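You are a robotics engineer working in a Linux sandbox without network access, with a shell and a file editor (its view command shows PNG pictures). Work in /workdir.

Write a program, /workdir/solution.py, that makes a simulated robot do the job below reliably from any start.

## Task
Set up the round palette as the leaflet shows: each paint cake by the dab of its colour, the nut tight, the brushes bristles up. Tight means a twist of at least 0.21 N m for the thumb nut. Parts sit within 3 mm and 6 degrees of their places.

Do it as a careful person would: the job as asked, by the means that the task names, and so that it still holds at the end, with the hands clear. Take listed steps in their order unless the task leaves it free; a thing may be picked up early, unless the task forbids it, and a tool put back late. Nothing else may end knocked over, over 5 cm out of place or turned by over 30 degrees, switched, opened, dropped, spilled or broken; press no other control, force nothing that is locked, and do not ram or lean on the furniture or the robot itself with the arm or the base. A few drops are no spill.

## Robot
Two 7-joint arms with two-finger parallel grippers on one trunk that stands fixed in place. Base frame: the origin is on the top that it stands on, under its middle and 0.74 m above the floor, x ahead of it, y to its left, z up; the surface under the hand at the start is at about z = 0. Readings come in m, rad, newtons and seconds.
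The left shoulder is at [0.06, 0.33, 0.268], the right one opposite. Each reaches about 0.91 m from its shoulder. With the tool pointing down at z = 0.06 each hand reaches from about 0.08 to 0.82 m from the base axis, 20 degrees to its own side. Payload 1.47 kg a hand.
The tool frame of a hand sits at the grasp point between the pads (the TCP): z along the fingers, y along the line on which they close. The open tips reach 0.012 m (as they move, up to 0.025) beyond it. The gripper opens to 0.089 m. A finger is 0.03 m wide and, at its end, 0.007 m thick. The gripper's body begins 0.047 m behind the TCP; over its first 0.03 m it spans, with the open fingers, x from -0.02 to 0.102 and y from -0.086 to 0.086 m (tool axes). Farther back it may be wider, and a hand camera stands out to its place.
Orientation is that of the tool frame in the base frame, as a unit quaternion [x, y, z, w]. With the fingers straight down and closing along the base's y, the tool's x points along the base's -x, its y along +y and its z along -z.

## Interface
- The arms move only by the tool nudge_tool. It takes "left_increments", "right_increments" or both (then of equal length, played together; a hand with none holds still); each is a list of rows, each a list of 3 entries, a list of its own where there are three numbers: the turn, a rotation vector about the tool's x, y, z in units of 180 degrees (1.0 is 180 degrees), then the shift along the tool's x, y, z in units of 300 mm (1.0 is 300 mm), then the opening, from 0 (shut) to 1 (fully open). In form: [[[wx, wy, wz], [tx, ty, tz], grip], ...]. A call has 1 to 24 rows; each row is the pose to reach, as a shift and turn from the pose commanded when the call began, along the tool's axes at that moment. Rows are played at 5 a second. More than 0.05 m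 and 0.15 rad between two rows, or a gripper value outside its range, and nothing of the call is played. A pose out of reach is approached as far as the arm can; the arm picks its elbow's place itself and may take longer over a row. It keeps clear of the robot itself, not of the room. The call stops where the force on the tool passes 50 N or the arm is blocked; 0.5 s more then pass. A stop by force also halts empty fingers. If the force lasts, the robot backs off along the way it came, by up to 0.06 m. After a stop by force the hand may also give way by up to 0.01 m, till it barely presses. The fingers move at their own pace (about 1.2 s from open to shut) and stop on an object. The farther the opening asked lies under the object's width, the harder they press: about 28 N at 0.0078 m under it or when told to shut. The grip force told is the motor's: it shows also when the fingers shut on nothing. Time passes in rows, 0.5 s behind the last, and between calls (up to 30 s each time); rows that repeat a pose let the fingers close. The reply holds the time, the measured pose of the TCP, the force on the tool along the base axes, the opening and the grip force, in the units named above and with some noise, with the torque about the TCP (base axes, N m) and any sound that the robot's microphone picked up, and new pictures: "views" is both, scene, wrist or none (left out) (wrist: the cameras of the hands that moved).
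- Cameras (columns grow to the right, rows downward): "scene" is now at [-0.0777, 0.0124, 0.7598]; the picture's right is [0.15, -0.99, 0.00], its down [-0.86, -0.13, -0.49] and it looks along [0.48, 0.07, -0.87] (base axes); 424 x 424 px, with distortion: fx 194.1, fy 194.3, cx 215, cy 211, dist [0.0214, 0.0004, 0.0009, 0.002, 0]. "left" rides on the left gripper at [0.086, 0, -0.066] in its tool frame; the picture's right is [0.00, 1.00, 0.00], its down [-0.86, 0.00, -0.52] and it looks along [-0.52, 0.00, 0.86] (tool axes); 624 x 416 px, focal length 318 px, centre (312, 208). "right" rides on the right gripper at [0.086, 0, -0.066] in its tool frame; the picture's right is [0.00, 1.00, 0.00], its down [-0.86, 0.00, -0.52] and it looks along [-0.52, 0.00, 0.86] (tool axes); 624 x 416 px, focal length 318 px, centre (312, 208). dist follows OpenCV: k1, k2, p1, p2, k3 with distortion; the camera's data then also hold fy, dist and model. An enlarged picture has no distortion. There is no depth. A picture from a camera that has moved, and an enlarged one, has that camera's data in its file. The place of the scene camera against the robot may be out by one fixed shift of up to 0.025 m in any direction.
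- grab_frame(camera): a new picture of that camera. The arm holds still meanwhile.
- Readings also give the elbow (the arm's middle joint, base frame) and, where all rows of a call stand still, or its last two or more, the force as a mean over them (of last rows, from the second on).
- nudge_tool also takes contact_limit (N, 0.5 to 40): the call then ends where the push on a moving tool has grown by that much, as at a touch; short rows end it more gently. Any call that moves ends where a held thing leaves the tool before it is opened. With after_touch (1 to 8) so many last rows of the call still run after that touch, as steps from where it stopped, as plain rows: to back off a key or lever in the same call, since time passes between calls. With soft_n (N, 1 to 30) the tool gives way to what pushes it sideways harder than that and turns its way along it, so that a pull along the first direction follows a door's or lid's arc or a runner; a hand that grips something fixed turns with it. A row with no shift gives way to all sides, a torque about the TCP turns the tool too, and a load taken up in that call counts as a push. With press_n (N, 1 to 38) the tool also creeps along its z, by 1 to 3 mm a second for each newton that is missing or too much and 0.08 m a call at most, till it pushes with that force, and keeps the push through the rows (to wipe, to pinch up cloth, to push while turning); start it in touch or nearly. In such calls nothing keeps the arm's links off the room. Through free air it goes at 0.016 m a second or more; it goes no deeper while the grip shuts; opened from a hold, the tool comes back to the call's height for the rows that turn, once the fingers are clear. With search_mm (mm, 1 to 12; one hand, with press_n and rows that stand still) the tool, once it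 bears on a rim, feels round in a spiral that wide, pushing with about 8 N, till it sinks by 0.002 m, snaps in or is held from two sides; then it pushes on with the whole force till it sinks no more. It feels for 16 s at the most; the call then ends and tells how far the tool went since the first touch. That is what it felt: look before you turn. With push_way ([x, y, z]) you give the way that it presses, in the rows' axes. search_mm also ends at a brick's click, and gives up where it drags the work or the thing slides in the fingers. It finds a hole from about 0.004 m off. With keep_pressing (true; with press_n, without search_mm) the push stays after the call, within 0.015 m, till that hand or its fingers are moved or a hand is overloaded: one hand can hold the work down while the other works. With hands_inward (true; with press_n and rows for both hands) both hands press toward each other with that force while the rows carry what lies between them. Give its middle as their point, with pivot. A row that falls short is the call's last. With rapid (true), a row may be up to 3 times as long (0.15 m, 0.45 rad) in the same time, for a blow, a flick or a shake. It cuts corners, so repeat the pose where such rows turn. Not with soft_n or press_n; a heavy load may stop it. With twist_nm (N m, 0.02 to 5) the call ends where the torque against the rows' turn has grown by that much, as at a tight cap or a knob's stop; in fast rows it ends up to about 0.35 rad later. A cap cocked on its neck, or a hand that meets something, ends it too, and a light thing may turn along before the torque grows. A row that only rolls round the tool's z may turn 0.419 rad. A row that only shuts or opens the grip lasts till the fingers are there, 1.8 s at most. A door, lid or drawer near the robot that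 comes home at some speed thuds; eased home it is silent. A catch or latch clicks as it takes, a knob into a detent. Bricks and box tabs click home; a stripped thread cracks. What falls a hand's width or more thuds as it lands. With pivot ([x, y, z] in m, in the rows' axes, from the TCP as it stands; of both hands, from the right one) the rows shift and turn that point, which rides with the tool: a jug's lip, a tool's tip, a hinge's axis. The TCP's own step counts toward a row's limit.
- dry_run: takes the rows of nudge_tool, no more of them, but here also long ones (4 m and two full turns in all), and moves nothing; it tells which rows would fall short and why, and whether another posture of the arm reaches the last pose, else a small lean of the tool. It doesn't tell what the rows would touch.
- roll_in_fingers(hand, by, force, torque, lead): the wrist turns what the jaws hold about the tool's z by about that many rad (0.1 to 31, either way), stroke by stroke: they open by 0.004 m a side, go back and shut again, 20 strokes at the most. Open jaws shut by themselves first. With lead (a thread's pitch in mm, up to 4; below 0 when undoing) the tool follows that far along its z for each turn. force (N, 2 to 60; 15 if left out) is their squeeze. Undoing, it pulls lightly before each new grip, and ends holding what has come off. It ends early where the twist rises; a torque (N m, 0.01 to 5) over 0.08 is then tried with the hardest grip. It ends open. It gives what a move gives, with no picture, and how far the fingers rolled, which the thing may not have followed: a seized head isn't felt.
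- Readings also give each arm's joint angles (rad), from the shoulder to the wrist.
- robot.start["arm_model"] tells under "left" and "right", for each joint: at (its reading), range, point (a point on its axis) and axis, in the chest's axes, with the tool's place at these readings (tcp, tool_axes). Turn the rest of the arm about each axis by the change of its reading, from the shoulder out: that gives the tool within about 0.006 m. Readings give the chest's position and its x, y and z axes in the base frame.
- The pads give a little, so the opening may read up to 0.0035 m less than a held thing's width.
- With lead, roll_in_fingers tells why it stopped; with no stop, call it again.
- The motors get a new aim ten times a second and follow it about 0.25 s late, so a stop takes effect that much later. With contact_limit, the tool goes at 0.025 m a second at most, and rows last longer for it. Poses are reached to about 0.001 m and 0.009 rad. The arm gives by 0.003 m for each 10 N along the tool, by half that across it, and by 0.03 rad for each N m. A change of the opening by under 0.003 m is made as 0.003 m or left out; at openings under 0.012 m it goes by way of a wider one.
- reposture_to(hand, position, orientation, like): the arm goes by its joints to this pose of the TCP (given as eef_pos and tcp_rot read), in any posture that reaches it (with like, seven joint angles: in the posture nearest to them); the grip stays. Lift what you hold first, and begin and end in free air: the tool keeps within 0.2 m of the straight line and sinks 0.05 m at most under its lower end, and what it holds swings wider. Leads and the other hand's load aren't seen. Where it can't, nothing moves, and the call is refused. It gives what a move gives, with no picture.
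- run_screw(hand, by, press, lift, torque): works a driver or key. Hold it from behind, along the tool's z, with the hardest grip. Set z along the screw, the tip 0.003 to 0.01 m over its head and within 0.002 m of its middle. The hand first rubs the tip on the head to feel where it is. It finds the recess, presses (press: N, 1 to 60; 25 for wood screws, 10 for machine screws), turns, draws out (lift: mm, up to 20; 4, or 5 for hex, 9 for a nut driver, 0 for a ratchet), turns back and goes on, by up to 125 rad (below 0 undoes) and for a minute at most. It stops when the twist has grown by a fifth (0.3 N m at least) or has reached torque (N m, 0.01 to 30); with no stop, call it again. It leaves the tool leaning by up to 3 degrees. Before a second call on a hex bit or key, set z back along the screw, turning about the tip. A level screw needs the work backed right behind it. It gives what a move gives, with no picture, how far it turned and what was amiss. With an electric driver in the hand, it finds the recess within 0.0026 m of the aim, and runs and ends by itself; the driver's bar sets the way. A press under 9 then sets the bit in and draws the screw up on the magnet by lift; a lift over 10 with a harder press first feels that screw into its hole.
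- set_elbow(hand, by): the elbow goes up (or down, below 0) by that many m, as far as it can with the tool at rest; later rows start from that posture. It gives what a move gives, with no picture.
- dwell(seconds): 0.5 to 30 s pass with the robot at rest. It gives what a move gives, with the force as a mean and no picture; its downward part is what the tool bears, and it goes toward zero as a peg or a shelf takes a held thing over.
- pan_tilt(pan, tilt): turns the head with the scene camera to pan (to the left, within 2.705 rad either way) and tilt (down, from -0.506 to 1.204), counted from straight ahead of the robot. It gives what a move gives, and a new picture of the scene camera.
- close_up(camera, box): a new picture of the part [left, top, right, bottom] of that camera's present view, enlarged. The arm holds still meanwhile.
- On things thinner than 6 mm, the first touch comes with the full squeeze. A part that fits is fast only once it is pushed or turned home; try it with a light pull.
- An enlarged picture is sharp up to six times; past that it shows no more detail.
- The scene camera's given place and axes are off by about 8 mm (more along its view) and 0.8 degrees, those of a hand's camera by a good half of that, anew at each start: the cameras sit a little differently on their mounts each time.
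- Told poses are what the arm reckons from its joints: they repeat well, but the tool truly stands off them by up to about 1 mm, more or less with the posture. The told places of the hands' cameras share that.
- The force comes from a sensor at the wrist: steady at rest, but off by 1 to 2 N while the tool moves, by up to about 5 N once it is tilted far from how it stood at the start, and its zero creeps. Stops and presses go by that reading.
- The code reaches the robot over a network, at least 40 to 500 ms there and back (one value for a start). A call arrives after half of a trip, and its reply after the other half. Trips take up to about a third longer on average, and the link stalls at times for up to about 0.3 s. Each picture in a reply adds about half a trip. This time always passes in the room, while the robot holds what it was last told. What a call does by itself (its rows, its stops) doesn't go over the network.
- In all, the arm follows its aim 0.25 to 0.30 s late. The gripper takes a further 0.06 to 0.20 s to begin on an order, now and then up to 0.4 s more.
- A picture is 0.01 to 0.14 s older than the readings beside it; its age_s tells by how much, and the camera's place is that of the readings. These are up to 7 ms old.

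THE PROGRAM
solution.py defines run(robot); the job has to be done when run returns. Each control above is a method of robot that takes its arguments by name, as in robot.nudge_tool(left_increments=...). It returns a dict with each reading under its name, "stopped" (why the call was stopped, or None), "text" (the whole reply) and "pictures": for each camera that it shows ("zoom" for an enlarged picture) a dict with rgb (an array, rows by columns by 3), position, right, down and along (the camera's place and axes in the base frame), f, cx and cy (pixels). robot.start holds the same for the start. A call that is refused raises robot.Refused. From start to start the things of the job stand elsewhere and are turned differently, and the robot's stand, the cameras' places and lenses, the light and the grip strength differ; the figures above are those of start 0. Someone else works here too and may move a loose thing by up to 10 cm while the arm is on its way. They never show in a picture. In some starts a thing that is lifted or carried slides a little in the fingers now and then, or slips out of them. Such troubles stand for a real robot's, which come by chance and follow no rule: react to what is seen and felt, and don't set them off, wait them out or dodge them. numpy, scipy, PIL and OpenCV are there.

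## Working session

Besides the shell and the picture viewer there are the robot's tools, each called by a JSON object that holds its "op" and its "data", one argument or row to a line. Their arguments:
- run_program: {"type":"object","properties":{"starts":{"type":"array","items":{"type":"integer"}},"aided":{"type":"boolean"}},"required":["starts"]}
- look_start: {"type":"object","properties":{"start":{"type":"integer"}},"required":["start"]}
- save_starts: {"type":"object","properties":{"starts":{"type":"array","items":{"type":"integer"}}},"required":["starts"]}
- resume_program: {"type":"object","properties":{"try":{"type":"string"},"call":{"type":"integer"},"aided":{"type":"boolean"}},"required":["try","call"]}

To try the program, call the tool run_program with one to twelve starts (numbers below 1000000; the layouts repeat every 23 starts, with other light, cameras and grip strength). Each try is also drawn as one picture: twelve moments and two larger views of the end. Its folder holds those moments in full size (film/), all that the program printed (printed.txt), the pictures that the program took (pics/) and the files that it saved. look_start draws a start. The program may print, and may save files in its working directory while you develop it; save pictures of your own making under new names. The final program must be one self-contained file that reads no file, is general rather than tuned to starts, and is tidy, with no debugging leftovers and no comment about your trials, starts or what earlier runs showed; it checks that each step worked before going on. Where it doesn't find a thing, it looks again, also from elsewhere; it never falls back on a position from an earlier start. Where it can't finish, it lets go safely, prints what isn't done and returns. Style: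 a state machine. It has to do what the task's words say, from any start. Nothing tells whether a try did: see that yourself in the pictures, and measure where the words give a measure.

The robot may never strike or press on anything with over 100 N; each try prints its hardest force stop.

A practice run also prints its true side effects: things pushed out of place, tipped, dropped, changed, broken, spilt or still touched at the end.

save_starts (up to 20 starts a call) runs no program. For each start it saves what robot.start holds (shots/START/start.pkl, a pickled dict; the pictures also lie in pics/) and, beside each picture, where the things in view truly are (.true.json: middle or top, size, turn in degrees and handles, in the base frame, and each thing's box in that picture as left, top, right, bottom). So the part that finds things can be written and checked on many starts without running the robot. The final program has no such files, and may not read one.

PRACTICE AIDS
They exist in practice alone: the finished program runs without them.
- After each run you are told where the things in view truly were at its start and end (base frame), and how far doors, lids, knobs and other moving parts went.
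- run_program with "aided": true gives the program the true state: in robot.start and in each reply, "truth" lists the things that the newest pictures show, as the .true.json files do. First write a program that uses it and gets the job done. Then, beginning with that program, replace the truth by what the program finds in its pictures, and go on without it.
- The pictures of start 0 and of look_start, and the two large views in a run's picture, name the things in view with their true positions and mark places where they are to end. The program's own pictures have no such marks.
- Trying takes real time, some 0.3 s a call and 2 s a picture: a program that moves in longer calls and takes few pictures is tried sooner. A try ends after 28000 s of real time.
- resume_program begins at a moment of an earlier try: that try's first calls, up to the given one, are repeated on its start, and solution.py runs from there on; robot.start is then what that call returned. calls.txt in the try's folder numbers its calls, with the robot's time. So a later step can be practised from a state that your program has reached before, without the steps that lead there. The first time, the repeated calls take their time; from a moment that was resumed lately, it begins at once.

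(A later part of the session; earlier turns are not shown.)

View /workdir/pics/m.png

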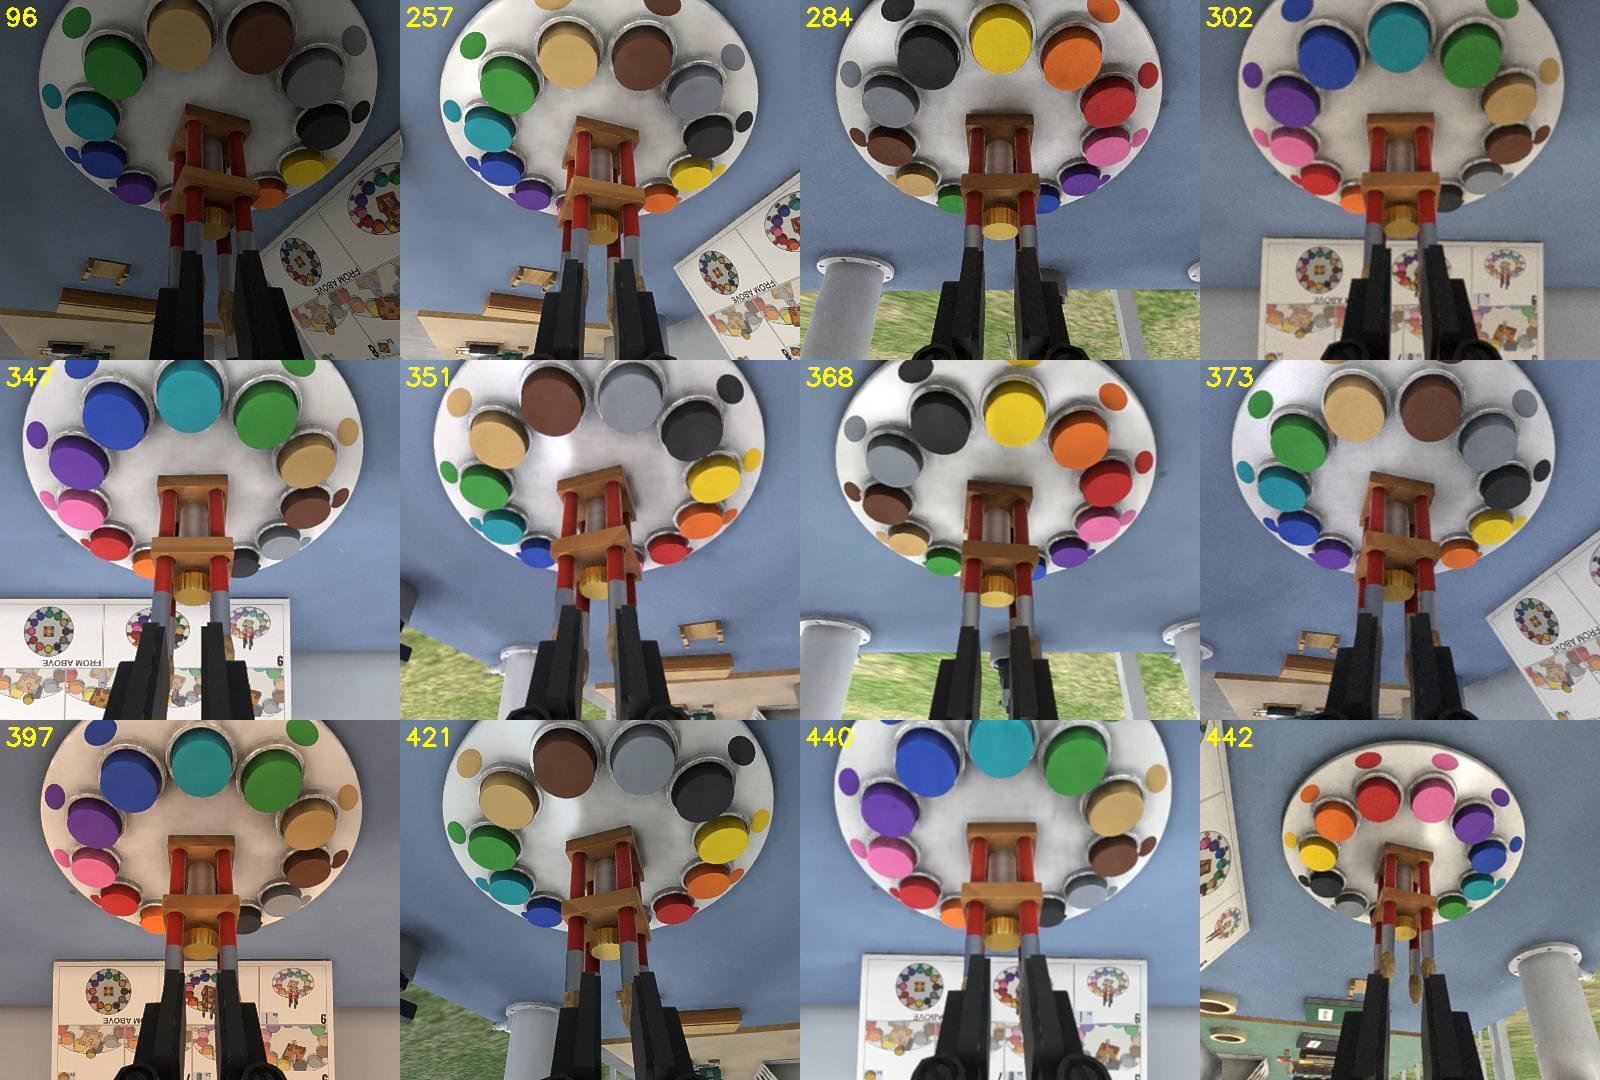

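```bash
cd /workdir; ls; ls runs | tail -30; cat dev/build.sh; cat dev/opt.txt; wc -l src/*.py
```

```text
__pycache__
dev
pics
runs
shots
solution.py
src
start0
027_start75
027_start76
027_start77
027_start78
027_start79
027_start80
028_start100
028_start101
028_start102
028_start103
028_start92
028_start93
028_start94
028_start95
028_start96
028_start97
028_start98
028_start99
034_start257
034_start284
034_start302
034_start347
034_start351
034_start368
034_start373
034_start397
034_start421
034_start440
034_start442
034_start96
#!/bin/bash
# concatenates the parts (and optional extra files) into solution.py
cd /workdir; python3 - "$@" <<'P'
import sys,glob
open('solution.py','w').write('\n\n\n'.join(open(f).read().strip('\n') for f in sorted(glob.glob('src/p*.py'))+sys.argv[1:])+'\n')
P
dict(setbacks=10, drops=(1,0.3,0.5,0.5,1))
   360 src/p1_base.py
   264 src/p2_arm.py
   286 src/p3_room.py
   144 src/p4_view.py
   238 src/p5_fit.py
   201 src/p6a_find.py
    98 src/p6b_seek.py
   234 src/p7_eyes.py
    96 src/p8_grip.py
   437 src/p9_job.py
  2358 total
```

View /workdir/runs/034_start440/film.png

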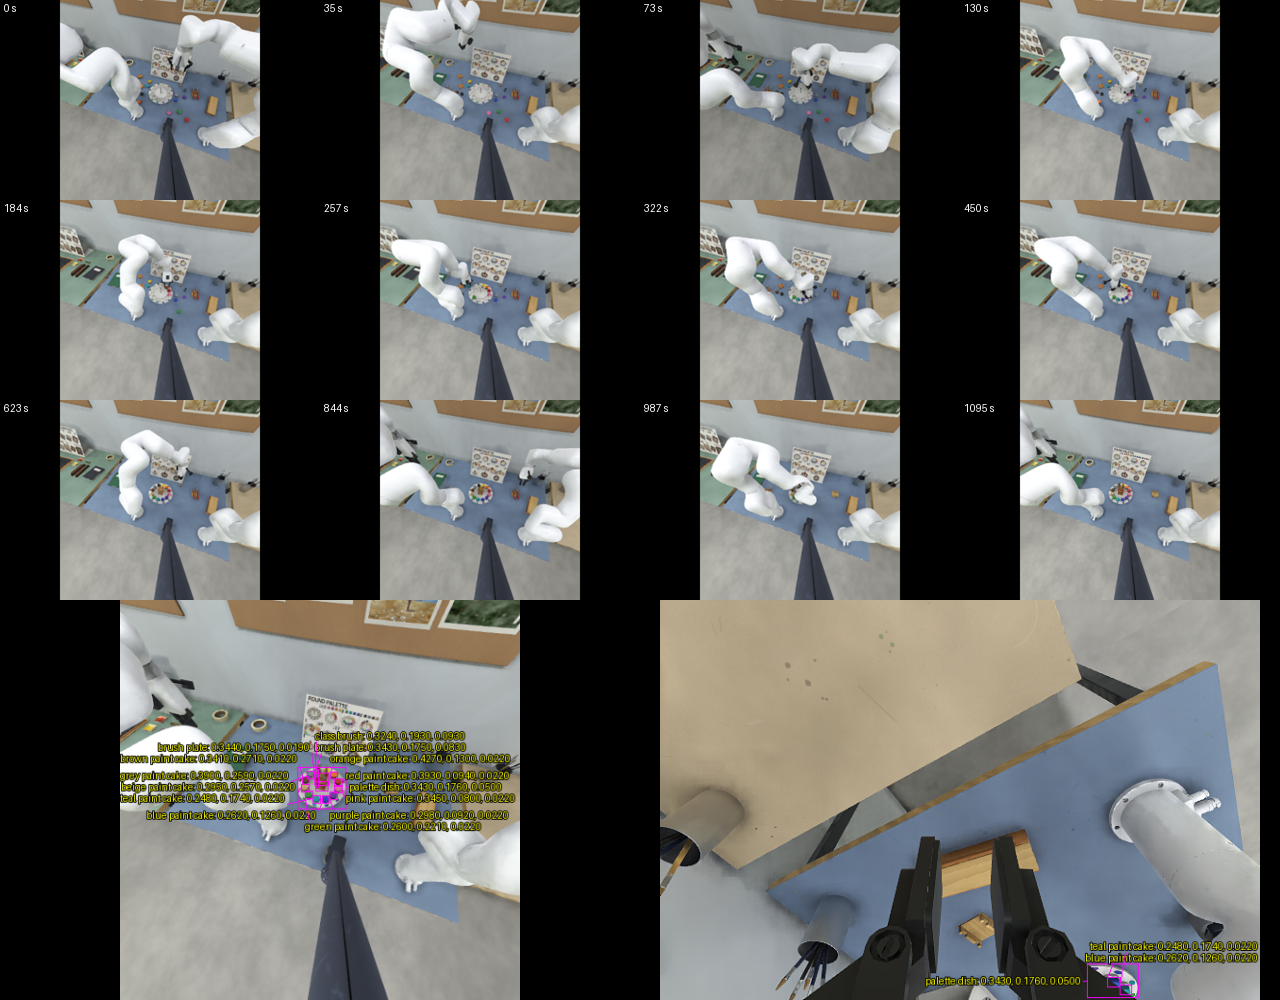

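```bash
cd /workdir; cat src/p9_job.py
```

```text
# ---------------------------------------------------------------------------------------------
# The job
# ---------------------------------------------------------------------------------------------

SURVEY_SPOTS = np.array([(0.32, 0, 0), (0.55, 0.1, 0), (0.12, 0.1, 0),
                         (0.3, 0.38, 0), (0.55, 0.5, 0), (0.2, 0.68, 0)])       # on the left side
SLIM_OPENING = 0.012
NEARBY = 0.14               # how far from its last place a part is looked for first
STRAY = 0.008               # how far beside its reckoned place a part may go in
GUARD_N, INSERT_N, PULL_N = 5, 8, 3
MISSES = 4                  # setbacks with a part in the hand, after which it is gripped anew
PATIENCE = 20               # setbacks without progress, after which the job is given up
REVIEWS = 3
# Besides setbacks: what a picture raises that shows nothing to measure.
TROUBLES = (Setback, ValueError, IndexError, cv2.error)


class State(Enum):
    SURVEY = auto()
    CHOOSE = auto()
    SEARCH = auto()
    APPROACH = auto()
    GRASP = auto()
    CARRY = auto()
    ALIGN = auto()
    INSERT = auto()
    TIGHTEN = auto()
    RELEASE = auto()
    VERIFY = auto()
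    SET_DOWN = auto()
    RECOVER = auto()
    REVIEW = auto()
    FINISH = auto()
    DONE = auto()


class Job:
    """The state machine. Each state is the method of its name, which returns the next state."""

    def __init__(self, robot):
        link = Link(robot)
        self.room = Room([Arm(link, side) for side in ("left", "right")])
        self.eyes = Eyes(link, self.room)
        self.slots = leaflet_slots()
        self.room.parts = [Part(slot.kind, slot.colour) for slot in self.slots if not slot.screwed]
        self.arm = self.room.arms[0]    # the arm at work
        self.slot = self.part = None    # the step in hand
        self.surveyed = False
        self.progress = 0               # the most slots that have been filled so far
        self.setbacks = 0               # since the last progress
        self.misses = 0                 # setbacks since the part was gripped
        self.reviews = 0

    def run(self):
        state = State.SURVEY
        while state is not State.DONE:
            state = self.step(state)

    def step(self, state):
        try:
            return getattr(self, state.name.lower())()
        except TROUBLES as trouble:
            print(f"{state.name.lower()}: {trouble}")
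            return State.RECOVER

    # -- helpers ------------------------------------------------------------------------------

    def tool_for(self, pose):
        """The tool pose, nearest to the present one, that has the part at pose."""
        arm = self.arm
        return matched(self.part.kind, pose, arm.aim @ arm.hold) @ inverse(arm.hold)

    def over_seat(self, height):
        return self.tool_for(self.room.dish @ self.slot.pose @ frame(height * UP))

    def gap_to_seat(self):
        return (self.arm.pose @ self.arm.hold)[2, 3] - self.slot.pose[2, 3]

    def open_side(self, slot):
        """The direction from which a slot is seen best: from above and from outside the dish."""
        return unit(unit(self.room.dish[:3, :3] @ slot.pose[:3, 3] * [1, 1, 0]) + UP)

    def move(self, goal, **options):
        """A straight move that nothing should stop."""
        stopped = self.arm.glide(goal, **options)
        if stopped:
            raise Setback(f"the {self.arm.side} hand was stopped: {stopped}")

    def tour(self, arm, spots, distance):
        """Views of those of the spots that the arm can get over, one by one."""
        self.arm, views = arm, []
        arm.set_opening(SLIM_OPENING)
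        for spot in spots:
            earlier = [view for view in views if norm(view.middle - spot) < 0.1]
            with suppress(NoWay):
                views.append(self.eyes.look_at(arm, spot, distance, earlier=earlier))
                yield views[-1]

    def sweep(self, arm):
        return self.tour(arm, SURVEY_SPOTS * [1, arm.outward, 1], 0.48)

    def search_views(self):
        """Views round the part's last place, then of the dish, then all over the table."""
        room = self.room
        for pose in (self.part.pose, room.dish):
            if pose is not None:
                spot = pose[:3, 3] * [1, 1, 0]
                arm = min(room.arms, key=lambda arm: norm(arm.shoulder - spot) - 0.1 * (arm is self.arm))
                yield from self.tour(arm, [spot, spot], 0.36)
        for arm in (self.arm, room.other(self.arm)):
            yield from self.sweep(arm)

    def sight_part(self):
        """Looks at the part under the open hand. Returns the tool pose that grips it."""
        part, expected = self.part, self.part.pose[:3, 3]
        self.eyes.notice([self.eyes.snap(self.arm)], NEARBY, expected)
        if not part.merit or norm(part.pose[:3, 3] - expected) > 0.015:
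            raise Setback(f"the {part} is not where it was")
        return self.tool_for(part.pose)

    def line_up_with_holes(self, view):
        """Lays the brush's slot through its holes in the two plates, as these sit now."""
        hole = PLATE_HOLES[norm(PLATE_HOLES[:, :2] - self.slot.pose[:2, 3]).argmin()]
        lower, upper = (slot for slot in self.slots if slot.kind is PLATE)
        seat = self.eyes.seat_of(view, upper.part, upper)
        if seat is not None:
            upper.part.seat = seat
        bottom, top = (apply(slot.part.seat, hole[None])[0] for slot in (lower, upper))
        axis = unit(top - bottom)
        self.slot.pose = aligned(frame(bottom + axis * (BRUSH.height - PLATE.height) / 2), axis)

    def check_load(self):
        if not self.arm.is_gripping():
            raise Setback(f"the {self.part} has left the fingers")

    def lower(self):
        """Lowers the part in its slot until it touches."""
        axis = (self.room.dish @ self.slot.pose)[:3, 2]
        self.arm.glide(moved(self.arm.aim, -axis * (self.gap_to_seat() + 0.006)),
                       stride=0.01, contact_limit=INSERT_N)

    def is_home(self):
        """Whether the part is far enough in to be let go; the nut has to stand a light pull."""
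        self.check_load()
        gap = self.gap_to_seat()
        if norm(self.arm.pose[:2, 3] - self.over_seat(gap)[:2, 3]) > STRAY:
            raise Setback(f"the {self.part} has slid past its place")
        if self.part.kind is not NUT or gap > NUT.drop:
            return gap <= self.part.kind.drop
        self.arm.press_down(GUARD_N)
        stopped = self.arm.rise(0.01, stride=0.0015, contact_limit=PULL_N)
        if stopped and self.gap_to_seat() < gap + 0.001:
            return True
        self.lower()
        return False

    def let_go(self):
        """Opens the fingers just enough; the part stays where it is."""
        arm, part = self.arm, self.part
        part.pose = arm.pose @ arm.hold
        arm.set_opening(2 * part.kind.radius + RELEASE_PLAY)
        arm.load = None

    def put_down(self):
        """Lowers the load until it touches whatever is below, and lets go."""
        self.arm.rise(-self.arm.lowest() - 0.003, stride=0.02, contact_limit=GUARD_N)
        self.let_go()
        self.part.lose()

    def back_off(self):
        """Gets the hand up into free air; a load that is gone or stuck is given up."""
        arm = self.arm
        if arm.load and (not arm.is_gripping() or arm.rise(0.015, stride=0.005, contact_limit=INSERT_N)):
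            self.let_go()
            self.part.lose()
        if not arm.load and arm.is_gripping():
            arm.set_opening(arm.opening + RELEASE_PLAY)
        if arm.lowest() < CRUISE + BRUSH.height:
            arm.rise(max(CRUISE - arm.lowest(), 0.02), stride=0.02, contact_limit=2 * INSERT_N)

    def enter(self, slot, seat):
        """Notes that the part sits in that slot, at seat."""
        self.part.seat, self.part.merit, slot.part = seat, 1.0, self.part
        self.room.place_dish(self.room.dish)
        self.room.shunned, self.misses = [], 0
        filled = sum(slot.part is not None for slot in self.slots)
        if filled > self.progress:
            self.progress, self.setbacks = filled, 0

    def strike(self, part):
        """Notes that a part is not in its place after all."""
        part.lose()
        for slot in self.slots:
            if slot.part is part:
                slot.part = None

    # -- states -------------------------------------------------------------------------------

    def survey(self):
        """Charts the table, calibrates both cameras on the dish and finds the parts."""
        room, eyes = self.room, self.eyes
        arms = sorted(room.arms, key=lambda arm: arm.outward * arm.pose[1, 3])
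        views = [view for arm in arms for view in self.sweep(arm)]
        if not eyes.spot_dish(views):
            raise Setback("the dish is not to be seen")
        eyes.chart(views)
        for self.arm in reversed(arms):
            views.append(eyes.calibrate(self.arm))
        table = eyes.chart(views)
        eyes.notice(views, 0.4)
        room.clutter = clutter(*table, room.solids())
        self.surveyed = True
        return State.CHOOSE

    def choose(self):
        """Takes up the leaflet's next step."""
        self.slot = next((slot for slot in self.slots if slot.part is None), None)
        if self.slot is None:
            return State.REVIEW
        if self.slot.screwed:
            self.part = self.slots[self.slots.index(self.slot) - 1].part
            return State.TIGHTEN
        self.part = min(filter(self.slot.is_for, self.room.loose()),
                        key=lambda part: (part.merit > 0, part.attempts))
        return State.APPROACH if self.part.merit else State.SEARCH

    def search(self):
        """Looks for a part that is lost; it may turn out to sit in its place."""
        part, tried = self.part, []
        for view in self.search_views():
            self.eyes.notice([view], 0.4)
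            if not part.merit:
                with suppress(NoWay):
                    self.eyes.seek(view, part, tried)
            if part.merit:
                seat = inverse(self.room.dish) @ part.pose
                for slot in self.slots:
                    if slot.part is None and slot.is_for(part) and slot.holds(seat):
                        self.enter(slot, matched(part.kind, seat, slot.pose))
                        break
                return State.CHOOSE
        raise Setback(f"the {part} is not to be found")

    def approach(self):
        """Brings an open hand over the part and looks whether it is still there."""
        room, part, kind = self.room, self.part, self.part.kind
        part.attempts += 1
        to_slot, to_mat = partial(place_ways, room, part, self.slot), partial(lay_ways, room, part)
        choice = (choose_grip(room, part, fitting_holds(kind), to_slot, self.arm)
                  or choose_grip(room, part, spare_holds(kind), to_mat, self.arm))
        if choice is None:
            part.lose()
            raise Setback(f"no hand can take the {part}")
        self.arm, self.arm.hold, picks = choice
        room.make_way_for(self.arm)
        self.arm.set_opening(2 * kind.radius + FINGER_PLAY)
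        room.travel_by_any(self.arm, picks)
        self.move(moved(self.sight_part(), min(lift_for(kind, part.pose), 0.05) * UP))
        return State.GRASP

    def grasp(self):
        """Goes down to the part, grips it and lifts it."""
        arm, part, width = self.arm, self.part, 2 * self.part.kind.radius
        goal = self.sight_part()
        self.room.shun(arm, goal)
        if self.room.finger_room(goal[None], arm.opening, part)[0] < 0.001:
            raise Setback(f"there is no room for the fingers at the {part}")
        if norm(goal[:2, 3] - arm.aim[:2, 3]) > 0.001:
            self.move(moved(goal, (arm.aim[2, 3] - goal[2, 3]) * UP))
        stopped = arm.glide(goal, contact_limit=GUARD_N) and arm.pose[2, 3] > goal[2, 3] + 0.002
        if not stopped:
            arm.set_opening(width - SQUEEZE)
        if stopped or not arm.is_gripping() or arm.opening > width + 0.003:
            part.lose()
            raise Setback(f"the fingers have not got the {part}")
        arm.load, self.misses = part, 0
        self.move(moved(goal, lift_for(part.kind, part.pose) * UP), stride=0.02)
        self.check_load()
        return State.CARRY

    def carry(self):
        """Takes the part over its slot. A hand with a brush cannot see the dish from there."""
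        arm, part = self.arm, self.part
        if part.kind is BRUSH or self.misses:
            view = self.eyes.view_dish(arm)
            self.eyes.measure_hold(view)
            if part.kind is BRUSH:
                self.line_up_with_holes(view)
        ways = place_ways(self.room, part, self.slot, arm, arm.hold)
        if not ways:
            return State.SET_DOWN
        self.room.travel_by_any(arm, ways)
        self.check_load()
        return State.ALIGN

    def align(self):
        """Measures the part in the fingers against the dish, from high up and from just above."""
        arm, eyes, kind = self.arm, self.eyes, self.part.kind
        side_view = eyes.view_from_aside(arm) if kind is BRUSH else None
        view = eyes.snap(arm)
        if kind is BRUSH:
            unmoved = side_view is None or eyes.register(side_view)
        else:
            unmoved = eyes.follow_dish(view)
        eyes.measure_hold(view, side_view)
        if not unmoved and not self.misses:
            raise Setback("the dish is not where it was")
        if not self.room.descents(arm, self.over_seat(0)[None], self.slot.rise,
                                  2 * kind.radius + RELEASE_PLAY, self.part):
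            raise Setback(f"as the {self.part} sits in the fingers, they have no room")
        self.move(self.over_seat(self.slot.mouth + 0.012), stride=0.02, contact_limit=INSERT_N)
        if kind is not BRUSH:
            view = eyes.snap(arm)
            eyes.measure_hold(view)
            eyes.follow_dish(view)
        return State.INSERT

    def insert(self):
        """Lowers the part until it touches; if that is too early, presses and feels for the hole."""
        arm, part = self.arm, self.part
        self.move(self.over_seat(self.slot.mouth + 0.005), stride=0.01, contact_limit=INSERT_N)
        self.lower()
        feel = {"search_mm": 4}
        aids = {BRUSH: [{}, {}, {}], NUT: [feel]}.get(part.kind, [{}, {}, feel, {}])
        while not self.is_home():
            gap = self.gap_to_seat()
            if not aids:
                self.room.shun(arm, self.over_seat(0))
                raise Setback(f"the {part} stopped {gap * 1000:.1f} mm over its seat")
            arm.press_down(INSERT_N, **aids.pop(0))
            if part.kind.drop < self.gap_to_seat() < gap - 0.003:
                self.lower()
        if self.gap_to_seat() < -0.004:
            raise Setback(f"the {part} has met nothing at its seat")
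        return State.RELEASE

    def tighten(self):
        """Grips the nut from straight above and screws it down until it takes the twist."""
        room, nut, hold = self.room, self.part, hold_for(NUT, NUT.grips[0])
        if self.misses:
            self.eyes.view_dish(self.arm)
        if not place_ways(room, nut, self.slot, self.arm, hold):
            self.arm = room.other(self.arm)
        arm, arm.hold = self.arm, hold
        room.make_way_for(arm)
        arm.set_opening(2 * NUT.radius + RELEASE_PLAY)
        room.travel_by_any(arm, place_ways(room, nut, self.slot, arm, hold))
        if not self.eyes.follow_dish(self.eyes.snap(arm)) and not self.misses:
            raise Setback("the dish is not where it was")
        for _ in range(6):
            to_go = max(nut.seat[2, 3] - self.slot.pose[2, 3], 0)
            self.move(self.over_seat(to_go), contact_limit=GUARD_N)
            stopped = arm.roll(20, force=15, torque=TIGHTENING_NM, lead=THREAD_PITCH_MM)["stopped"]
            nut.seat[2, 3] = self.slot.pose[2, 3] + self.gap_to_seat()
            if stopped and "torque" in stopped and self.gap_to_seat() < SEAT_SHIFT:
                return State.RELEASE
        self.strike(nut)
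        raise Setback("the nut does not get tight")

    def release(self):
        self.let_go()
        self.part.pose = self.room.dish @ self.slot.pose
        self.move(self.over_seat(self.slot.rise), stride=0.02)
        return State.VERIFY

    def verify(self):
        """Looks whether the part sits in its slot, from other sides if need be."""
        eyes, part, slot = self.eyes, self.part, self.slot
        views = [] if part.kind is BRUSH else [eyes.snap(self.arm)]
        seat = eyes.seat_of(views[0], part, slot) if views and eyes.follow_dish(views[0]) else None
        while seat is None and len(views) < 3:
            views.append(eyes.view_dish(self.arm, 0.15, views, [self.open_side(slot)]))
            seat = eyes.seat_of(views[-1], part, slot)
        if seat is None:
            self.strike(part)
            raise Setback(f"the {part} does not sit in its place")
        self.enter(slot, seat)
        return State.CHOOSE

    def set_down(self):
        """Lays the load on a free spot, so that it can be gripped anew."""
        room, arm = self.room, self.arm
        way = room.travel_by_any(arm, lay_ways(room, self.part, arm, arm.hold))
        room.shun(arm, way.top)
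        self.put_down()
        return State.RECOVER

    def recover(self):
        """Gets the hand clear after a setback and decides where to go on."""
        self.setbacks += 1
        self.misses += 1
        if self.setbacks > PATIENCE:
            return State.FINISH
        loaded = self.arm.load is not None
        self.back_off()
        if not self.surveyed:
            return State.SURVEY
        if self.arm.load:
            return State.CARRY if self.misses < MISSES else State.SET_DOWN
        if loaded and norm((inverse(self.room.dish @ self.slot.pose) @ self.part.pose)[:2, 3]) < STRAY:
            return State.VERIFY
        return State.CHOOSE

    def review(self):
        """Looks whether the cakes and brushes, which nothing fastens, are all still in place."""
        if self.reviews == REVIEWS:
            return State.FINISH
        self.reviews += 1
        self.arm.set_opening(SLIM_OPENING)
        doubtful, views = [slot for slot in self.slots if slot.kind in (CAKE, BRUSH)], []
        while doubtful and len(views) < 5:
            sides = [self.open_side(doubtful[0])] if views else []
            view = self.eyes.view_dish(self.arm, 0.15, views, sides)
            views.append(view)
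            doubtful = [slot for slot in doubtful if self.eyes.seat_of(view, slot.part, slot) is None]
        for slot in doubtful:
            print(f"review: the {slot} does not sit in its place")
            self.strike(slot.part)
        return State.CHOOSE if doubtful else State.FINISH

    def finish(self):
        """Lets go, takes the hands clear and tells what is not done."""
        try:
            if self.arm.load:
                self.put_down()
            self.back_off()
            for arm in (self.arm, self.room.other(self.arm)):
                self.room.park(arm)
        except TROUBLES as trouble:
            print(f"finish: {trouble}")
        missing = [str(slot) for slot in self.slots if slot.part is None]
        print("not in place: " + ", ".join(missing) if missing else "the palette is set up")
        return State.DONE


def run(robot):
    Job(robot).run()
```

```bash
cd /workdir; cat dev/ends.py; ls runs/034_start440/pics | tail -8; python3 dev/lg.py 034_start96 560 615 | cut -c1-220; echo; python3 dev/lg.py 034_start368 495 520 | cut -c1-220
```

```text
# montage of the last picture of each run:  ends.py RUNPREFIX
import sys; sys.path[:0]=['/workdir/dev']
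from lg import *
ims=[]
for d in sorted(glob.glob(f'/workdir/runs/{sys.argv[1]}_*'),key=lambda d:int(d.split('start')[1])):
    fs=sorted(glob.glob(d+'/pics/*.png'),key=lambda f:int(f.split('/')[-1].split('_')[0]))
    im=cv2.imread(fs[-int(sys.argv[2]) if len(sys.argv)>2 else -1])[:360,112:512,::-1].copy()
    cv2.putText(im,d.split('start')[1],(5,25),0,.8,(255,255,0),2); ims.append(im)
save(ims,4)
626_left.json
626_left.png
633_left.json
633_left.png
637_left.json
637_left.png
641_left.json
641_left.png
560 repos r   [405.8, -126.4, 262.5] F [0.0, 0.5, 0.1] w 0.0119 27.8 
561 pic right
562 repos r   [366.9, -228.9, 280.9] F [-0.3, 0.5, -0.2] w 0.0119 28.3 
563 repos r   [355.4, -282.5, 355.2] F [-0.7, 0.0, -1.2] w 0.0119 27.7 
564 repos r   [338.6, -335.0, 319.7] F [-0.9, -0.8, -1.0] w 0.0119 27.8 
-- ALIGN brush t=1034
565 repos l   [333.9, 146.1, 470.3] F [0.1, 0.5, 0.4] w 0.0116 0.1 
566 repos l   [269.0, -256.5, 349.5] F [-0.4, -0.5, 0.2] w 0.0116 0.1 
567 pic left
568 repos l   [316.1, 132.1, 451.5] F [0.1, 0.2, 0.5] w 0.0116 0.0 
569 repos l   [229.5, 661.5, 370.6] F [-0.2, -0.1, 0.0] w 0.0116 0.1 
570 pic right
571 nudge r 6r g1.2 {'contact_limit': 8} [338.6, -343.3, 219.1] F [-1.0, -1.1, -0.7] w 0.0119 27.8 
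-- INSERT brush t=1048
572 nudge r 1r g1.2 {'contact_limit': 8} [338.8, -343.5, 212.0] F [-1.1, -0.8, -0.8] w 0.0119 27.7 
573 nudge r 9r g1.2 {'contact_limit': 8} [339.9, -342.8, 124.6] F [-1.2, -1.0, 0.2] w 0.0119 27.6 stopped in row 9 : the force on the tool changed by as much as was ask
-- RECOVER brush t=1054
574 nudge r 3r g1.2 {'contact_limit': 8} [338.9, -342.2, 140.0] F [-1.3, -0.9, -1.1] w 0.0119 27.2 
575 nudge r 5r g1.2 {'contact_limit': 16} [339.3, -342.2, 231.7] F [-1.0, -0.9, -1.0] w 0.0119 28.4 
-- CARRY brush t=1059
576 repos r   [226.6, -268.6, 296.9] F [-0.4, 0.7, -0.2] w 0.0119 28.3 
577 repos r   [301.9, -126.1, 262.8] F [-0.1, 0.1, -0.4] w 0.0119 27.5 
578 pic right
579 repos r   [299.9, -223.8, 269.8] F [-0.2, 0.7, 0.0] w 0.0119 28.0 
580 repos r   [329.9, -282.1, 341.9] F [-0.7, 0.1, -0.5] w 0.0119 27.6 
581 repos r   [338.9, -333.8, 301.7] F [-1.1, -1.0, -0.8] w 0.0119 28.5 
-- ALIGN brush t=1069
582 repos l   [313.0, 126.3, 452.3] F [0.4, -0.1, 0.6] w 0.0116 0.1 
583 repos l   [269.3, -257.2, 349.7] F [-0.2, -0.4, 0.4] w 0.0116 0.0 
584 pic left
585 repos l   [315.2, 130.4, 451.3] F [0.2, 0.4, 0.5] w 0.0116 0.1 
586 repos l   [229.5, 660.1, 370.0] F [0.1, 0.1, 0.1] w 0.0116 0.0 
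587 pic right
588 nudge r 6r g1.2 {'contact_limit': 8} [337.1, -329.4, 202.3] F [-0.8, -0.9, -0.8] w 0.0119 27.7 
-- INSERT brush t=1084
589 nudge r 1r g1.2 {'contact_limit': 8} [337.5, -329.9, 195.1] F [0.2, -0.9, 0.6] w 0.0116 28.2 
590 nudge r 9r g1.2 {'contact_limit': 8} [338.5, -328.6, 122.9] F [-0.4, -1.1, -0.6] w 0.0116 27.7 stopped in row 8 : the force on the tool changed by as much as was ask
591 nudge r 2r g1.2 {'press_n': 8, 'push_way': [-0.992, 0.004, 0.127]} [338.4, -329.1, 122.7] F [-0.7, -2.5, 13.1] w 0.0116 28.0 
592 nudge r 2r g1.2 {'press_n': 8, 'push_way': [-0.993, 0.002, 0.122]} [338.6, -328.9, 122.7] F [-0.7, -1.2, 6.5] w 0.0116 27.7 
593 nudge r 2r g1.2 {'press_n': 8, 'push_way': [-0.993, 0.003, 0.121]} [338.3, -328.9, 122.7] F [-0.4, -2.0, 9.9] w 0.0116 28.1 
-- RECOVER brush t=1092
594 nudge r 3r g1.2 {'contact_limit': 8} [338.2, -328.6, 135.2] F [-0.3, -0.9, -1.3] w 0.0116 28.0 
595 nudge r 4r g1.2 {'contact_limit': 16} [338.0, -328.1, 214.5] F [-1.0, -1.0, -1.0] w 0.0116 28.1 
-- CARRY brush t=1097
596 repos r   [227.0, -263.7, 288.2] F [-0.1, 0.6, -0.4] w 0.0116 28.1 
597 repos r   [302.0, -125.7, 262.7] F [-0.1, -0.2, -0.1] w 0.0116 27.7 
598 pic right
599 repos r   [277.7, -227.7, 285.2] F [-0.2, 0.3, -0.2] w 0.0116 28.6 
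600 repos r   [316.5, -278.4, 399.7] F [-1.0, -0.8, -1.1] w 0.0116 28.1 
601 repos r   [321.0, -329.5, 298.4] F [-1.1, -1.7, -1.1] w 0.0116 28.2 
-- ALIGN brush t=1107
602 repos l   [352.7, 208.9, 439.3] F [0.0, 0.1, 0.6] w 0.0116 0.0 
603 repos l   [289.7, -165.3, 407.5] F [0.3, 0.1, 0.6] w 0.0116 0.1 
604 pic left
605 repos l   [352.5, 209.5, 438.9] F [0.0, 0.1, 0.3] w 0.0116 0.1 
606 repos l   [232.4, 658.9, 370.3] F [0.2, 0.1, 0.4] w 0.0116 0.0 
607 pic right
-- RECOVER brush t=1117
608 nudge r 4r g1.2 {'contact_limit': 8} [320.6, -329.0, 313.7] F [-1.1, -1.8, -1.2] w 0.0116 27.9 
609 nudge r 2r g1.2 {'contact_limit': 16} [321.1, -329.2, 333.5] F [-1.1, -1.8, -1.2] w 0.0116 27.8 
-- CARRY brush t=1120
610 repos r   [299.6, -268.0, 263.1] F [-0.7, -0.3, -0.4] w 0.0116 28.5 
611 repos r   [406.2, -127.3, 262.3] F [-0.1, 0.4, -0.1] w 0.0116 27.7 
612 pic right
-- SET_DOWN brush t=1125
613 repos r   [324.1, -10.7, 144.0] F [0.0, -0.1, 0.0] w 0.0116 28.1 
614 nudge r 6r g1.2 {'contact_limit': 5} [325.0, -12.1, 30.4] F [-0.4, -0.1, 0.7] w 0.0116 27.9 stopped in row 6 : the force on the tool changed by as much as was ask
615 nudge r 1r g20.2  [325.3, -10.7, 30.5] F [-0.1, 0.0, 0.2] w 0.0205 0.2 
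-- RECOVER brush t=1134

495 repos r   [403.9, 36.8, 154.5] F [-0.4, 1.4, -0.3] w 0.0275 27.2 
-- ALIGN thumb nut t=1009
496 pic right
-- RECOVER thumb nut t=1009
497 nudge r 4r g17.0 {'contact_limit': 8} [404.4, 36.2, 169.6] F [-0.3, 1.3, -0.3] w 0.0275 27.5 
498 nudge r 1r g17.0 {'contact_limit': 16} [404.2, 36.7, 189.6] F [0.0, 1.3, -0.5] w 0.0275 27.8 
-- CARRY thumb nut t=1013
499 repos r   [486.2, 33.0, 199.1] F [-0.4, 0.9, -0.6] w 0.0272 27.2 
500 pic right
501 repos r   [400.3, 34.3, 156.7] F [0.0, 1.2, -0.7] w 0.0272 27.6 
-- ALIGN thumb nut t=1017
502 pic right
503 nudge r 1r g17.0 {'contact_limit': 8} [397.8, 34.2, 138.7] F [-0.4, 1.4, -0.3] w 0.0272 27.5 
504 pic right
-- INSERT thumb nut t=1020
505 nudge r 1r g17.0 {'contact_limit': 8} [395.8, 32.5, 131.9] F [-0.3, 1.3, -0.4] w 0.0272 26.7 
506 nudge r 2r g17.0 {'contact_limit': 8} [395.7, 32.7, 125.8] F [-0.3, 1.2, 0.3] w 0.0275 27.0 stopped in row 2 : the force on the tool changed by as much as was ask
507 nudge r 2r g17.0 {'press_n': 5, 'push_way': [0.744, 0.046, 0.666]} [395.7, 32.6, 125.7] F [-1.3, -0.4, 6.8] w 0.0275 27.0 
508 nudge r 7r g17.0 {'contact_limit': 3} [395.6, 32.4, 132.8] F [-0.3, 1.5, -0.6] w 0.0275 26.6 
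509 nudge r 2r g17.0 {'contact_limit': 8} [395.8, 32.7, 125.3] F [-0.6, 1.5, 0.1] w 0.0275 27.1 stopped in row 2 : the force on the tool changed by as much as was ask
510 nudge r 2r g17.0 {'press_n': 8, 'push_way': [0.743, 0.047, 0.668], 'search_mm': 4} [390.3, 36.2, 118.2] F [-0.3, 1.3, 0.7] w 0.0275 26.4 stopped in row 2 : it sank and bears again, or is held from two sides;
511 nudge r 2r g17.0 {'press_n': 5, 'push_way': [0.757, 0.036, 0.652]} [390.4, 36.7, 117.7] F [-1.2, -0.1, 5.4] w 0.0275 27.1 
512 nudge r 7r g17.0 {'contact_limit': 3} [390.6, 37.0, 126.1] F [-0.3, 1.3, -0.6] w 0.0275 27.4 
513 nudge r 1r g17.0 {'contact_limit': 8} [390.3, 36.9, 118.2] F [-0.2, 1.4, 1.6] w 0.0275 27.6 
-- RECOVER thumb nut t=1046
514 nudge r 3r g17.0 {'contact_limit': 8} [390.2, 36.7, 132.9] F [-0.1, 1.5, -0.8] w 0.0275 27.7 
515 nudge r 2r g17.0 {'contact_limit': 16} [390.2, 36.8, 155.1] F [-0.1, 1.4, -0.5] w 0.0275 27.3 
-- CARRY thumb nut t=1050
516 repos r   [483.3, 31.9, 198.7] F [-0.3, 1.3, -0.7] w 0.0275 27.2 
517 pic right
518 repos r   [434.9, 41.2, 226.1] F [0.0, 1.1, -0.7] w 0.0275 27.6 
519 repos r   [386.8, 49.7, 152.2] F [0.2, 0.5, -1.0] w 0.0275 27.1 
-- ALIGN thumb nut t=1056
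520 pic right
```

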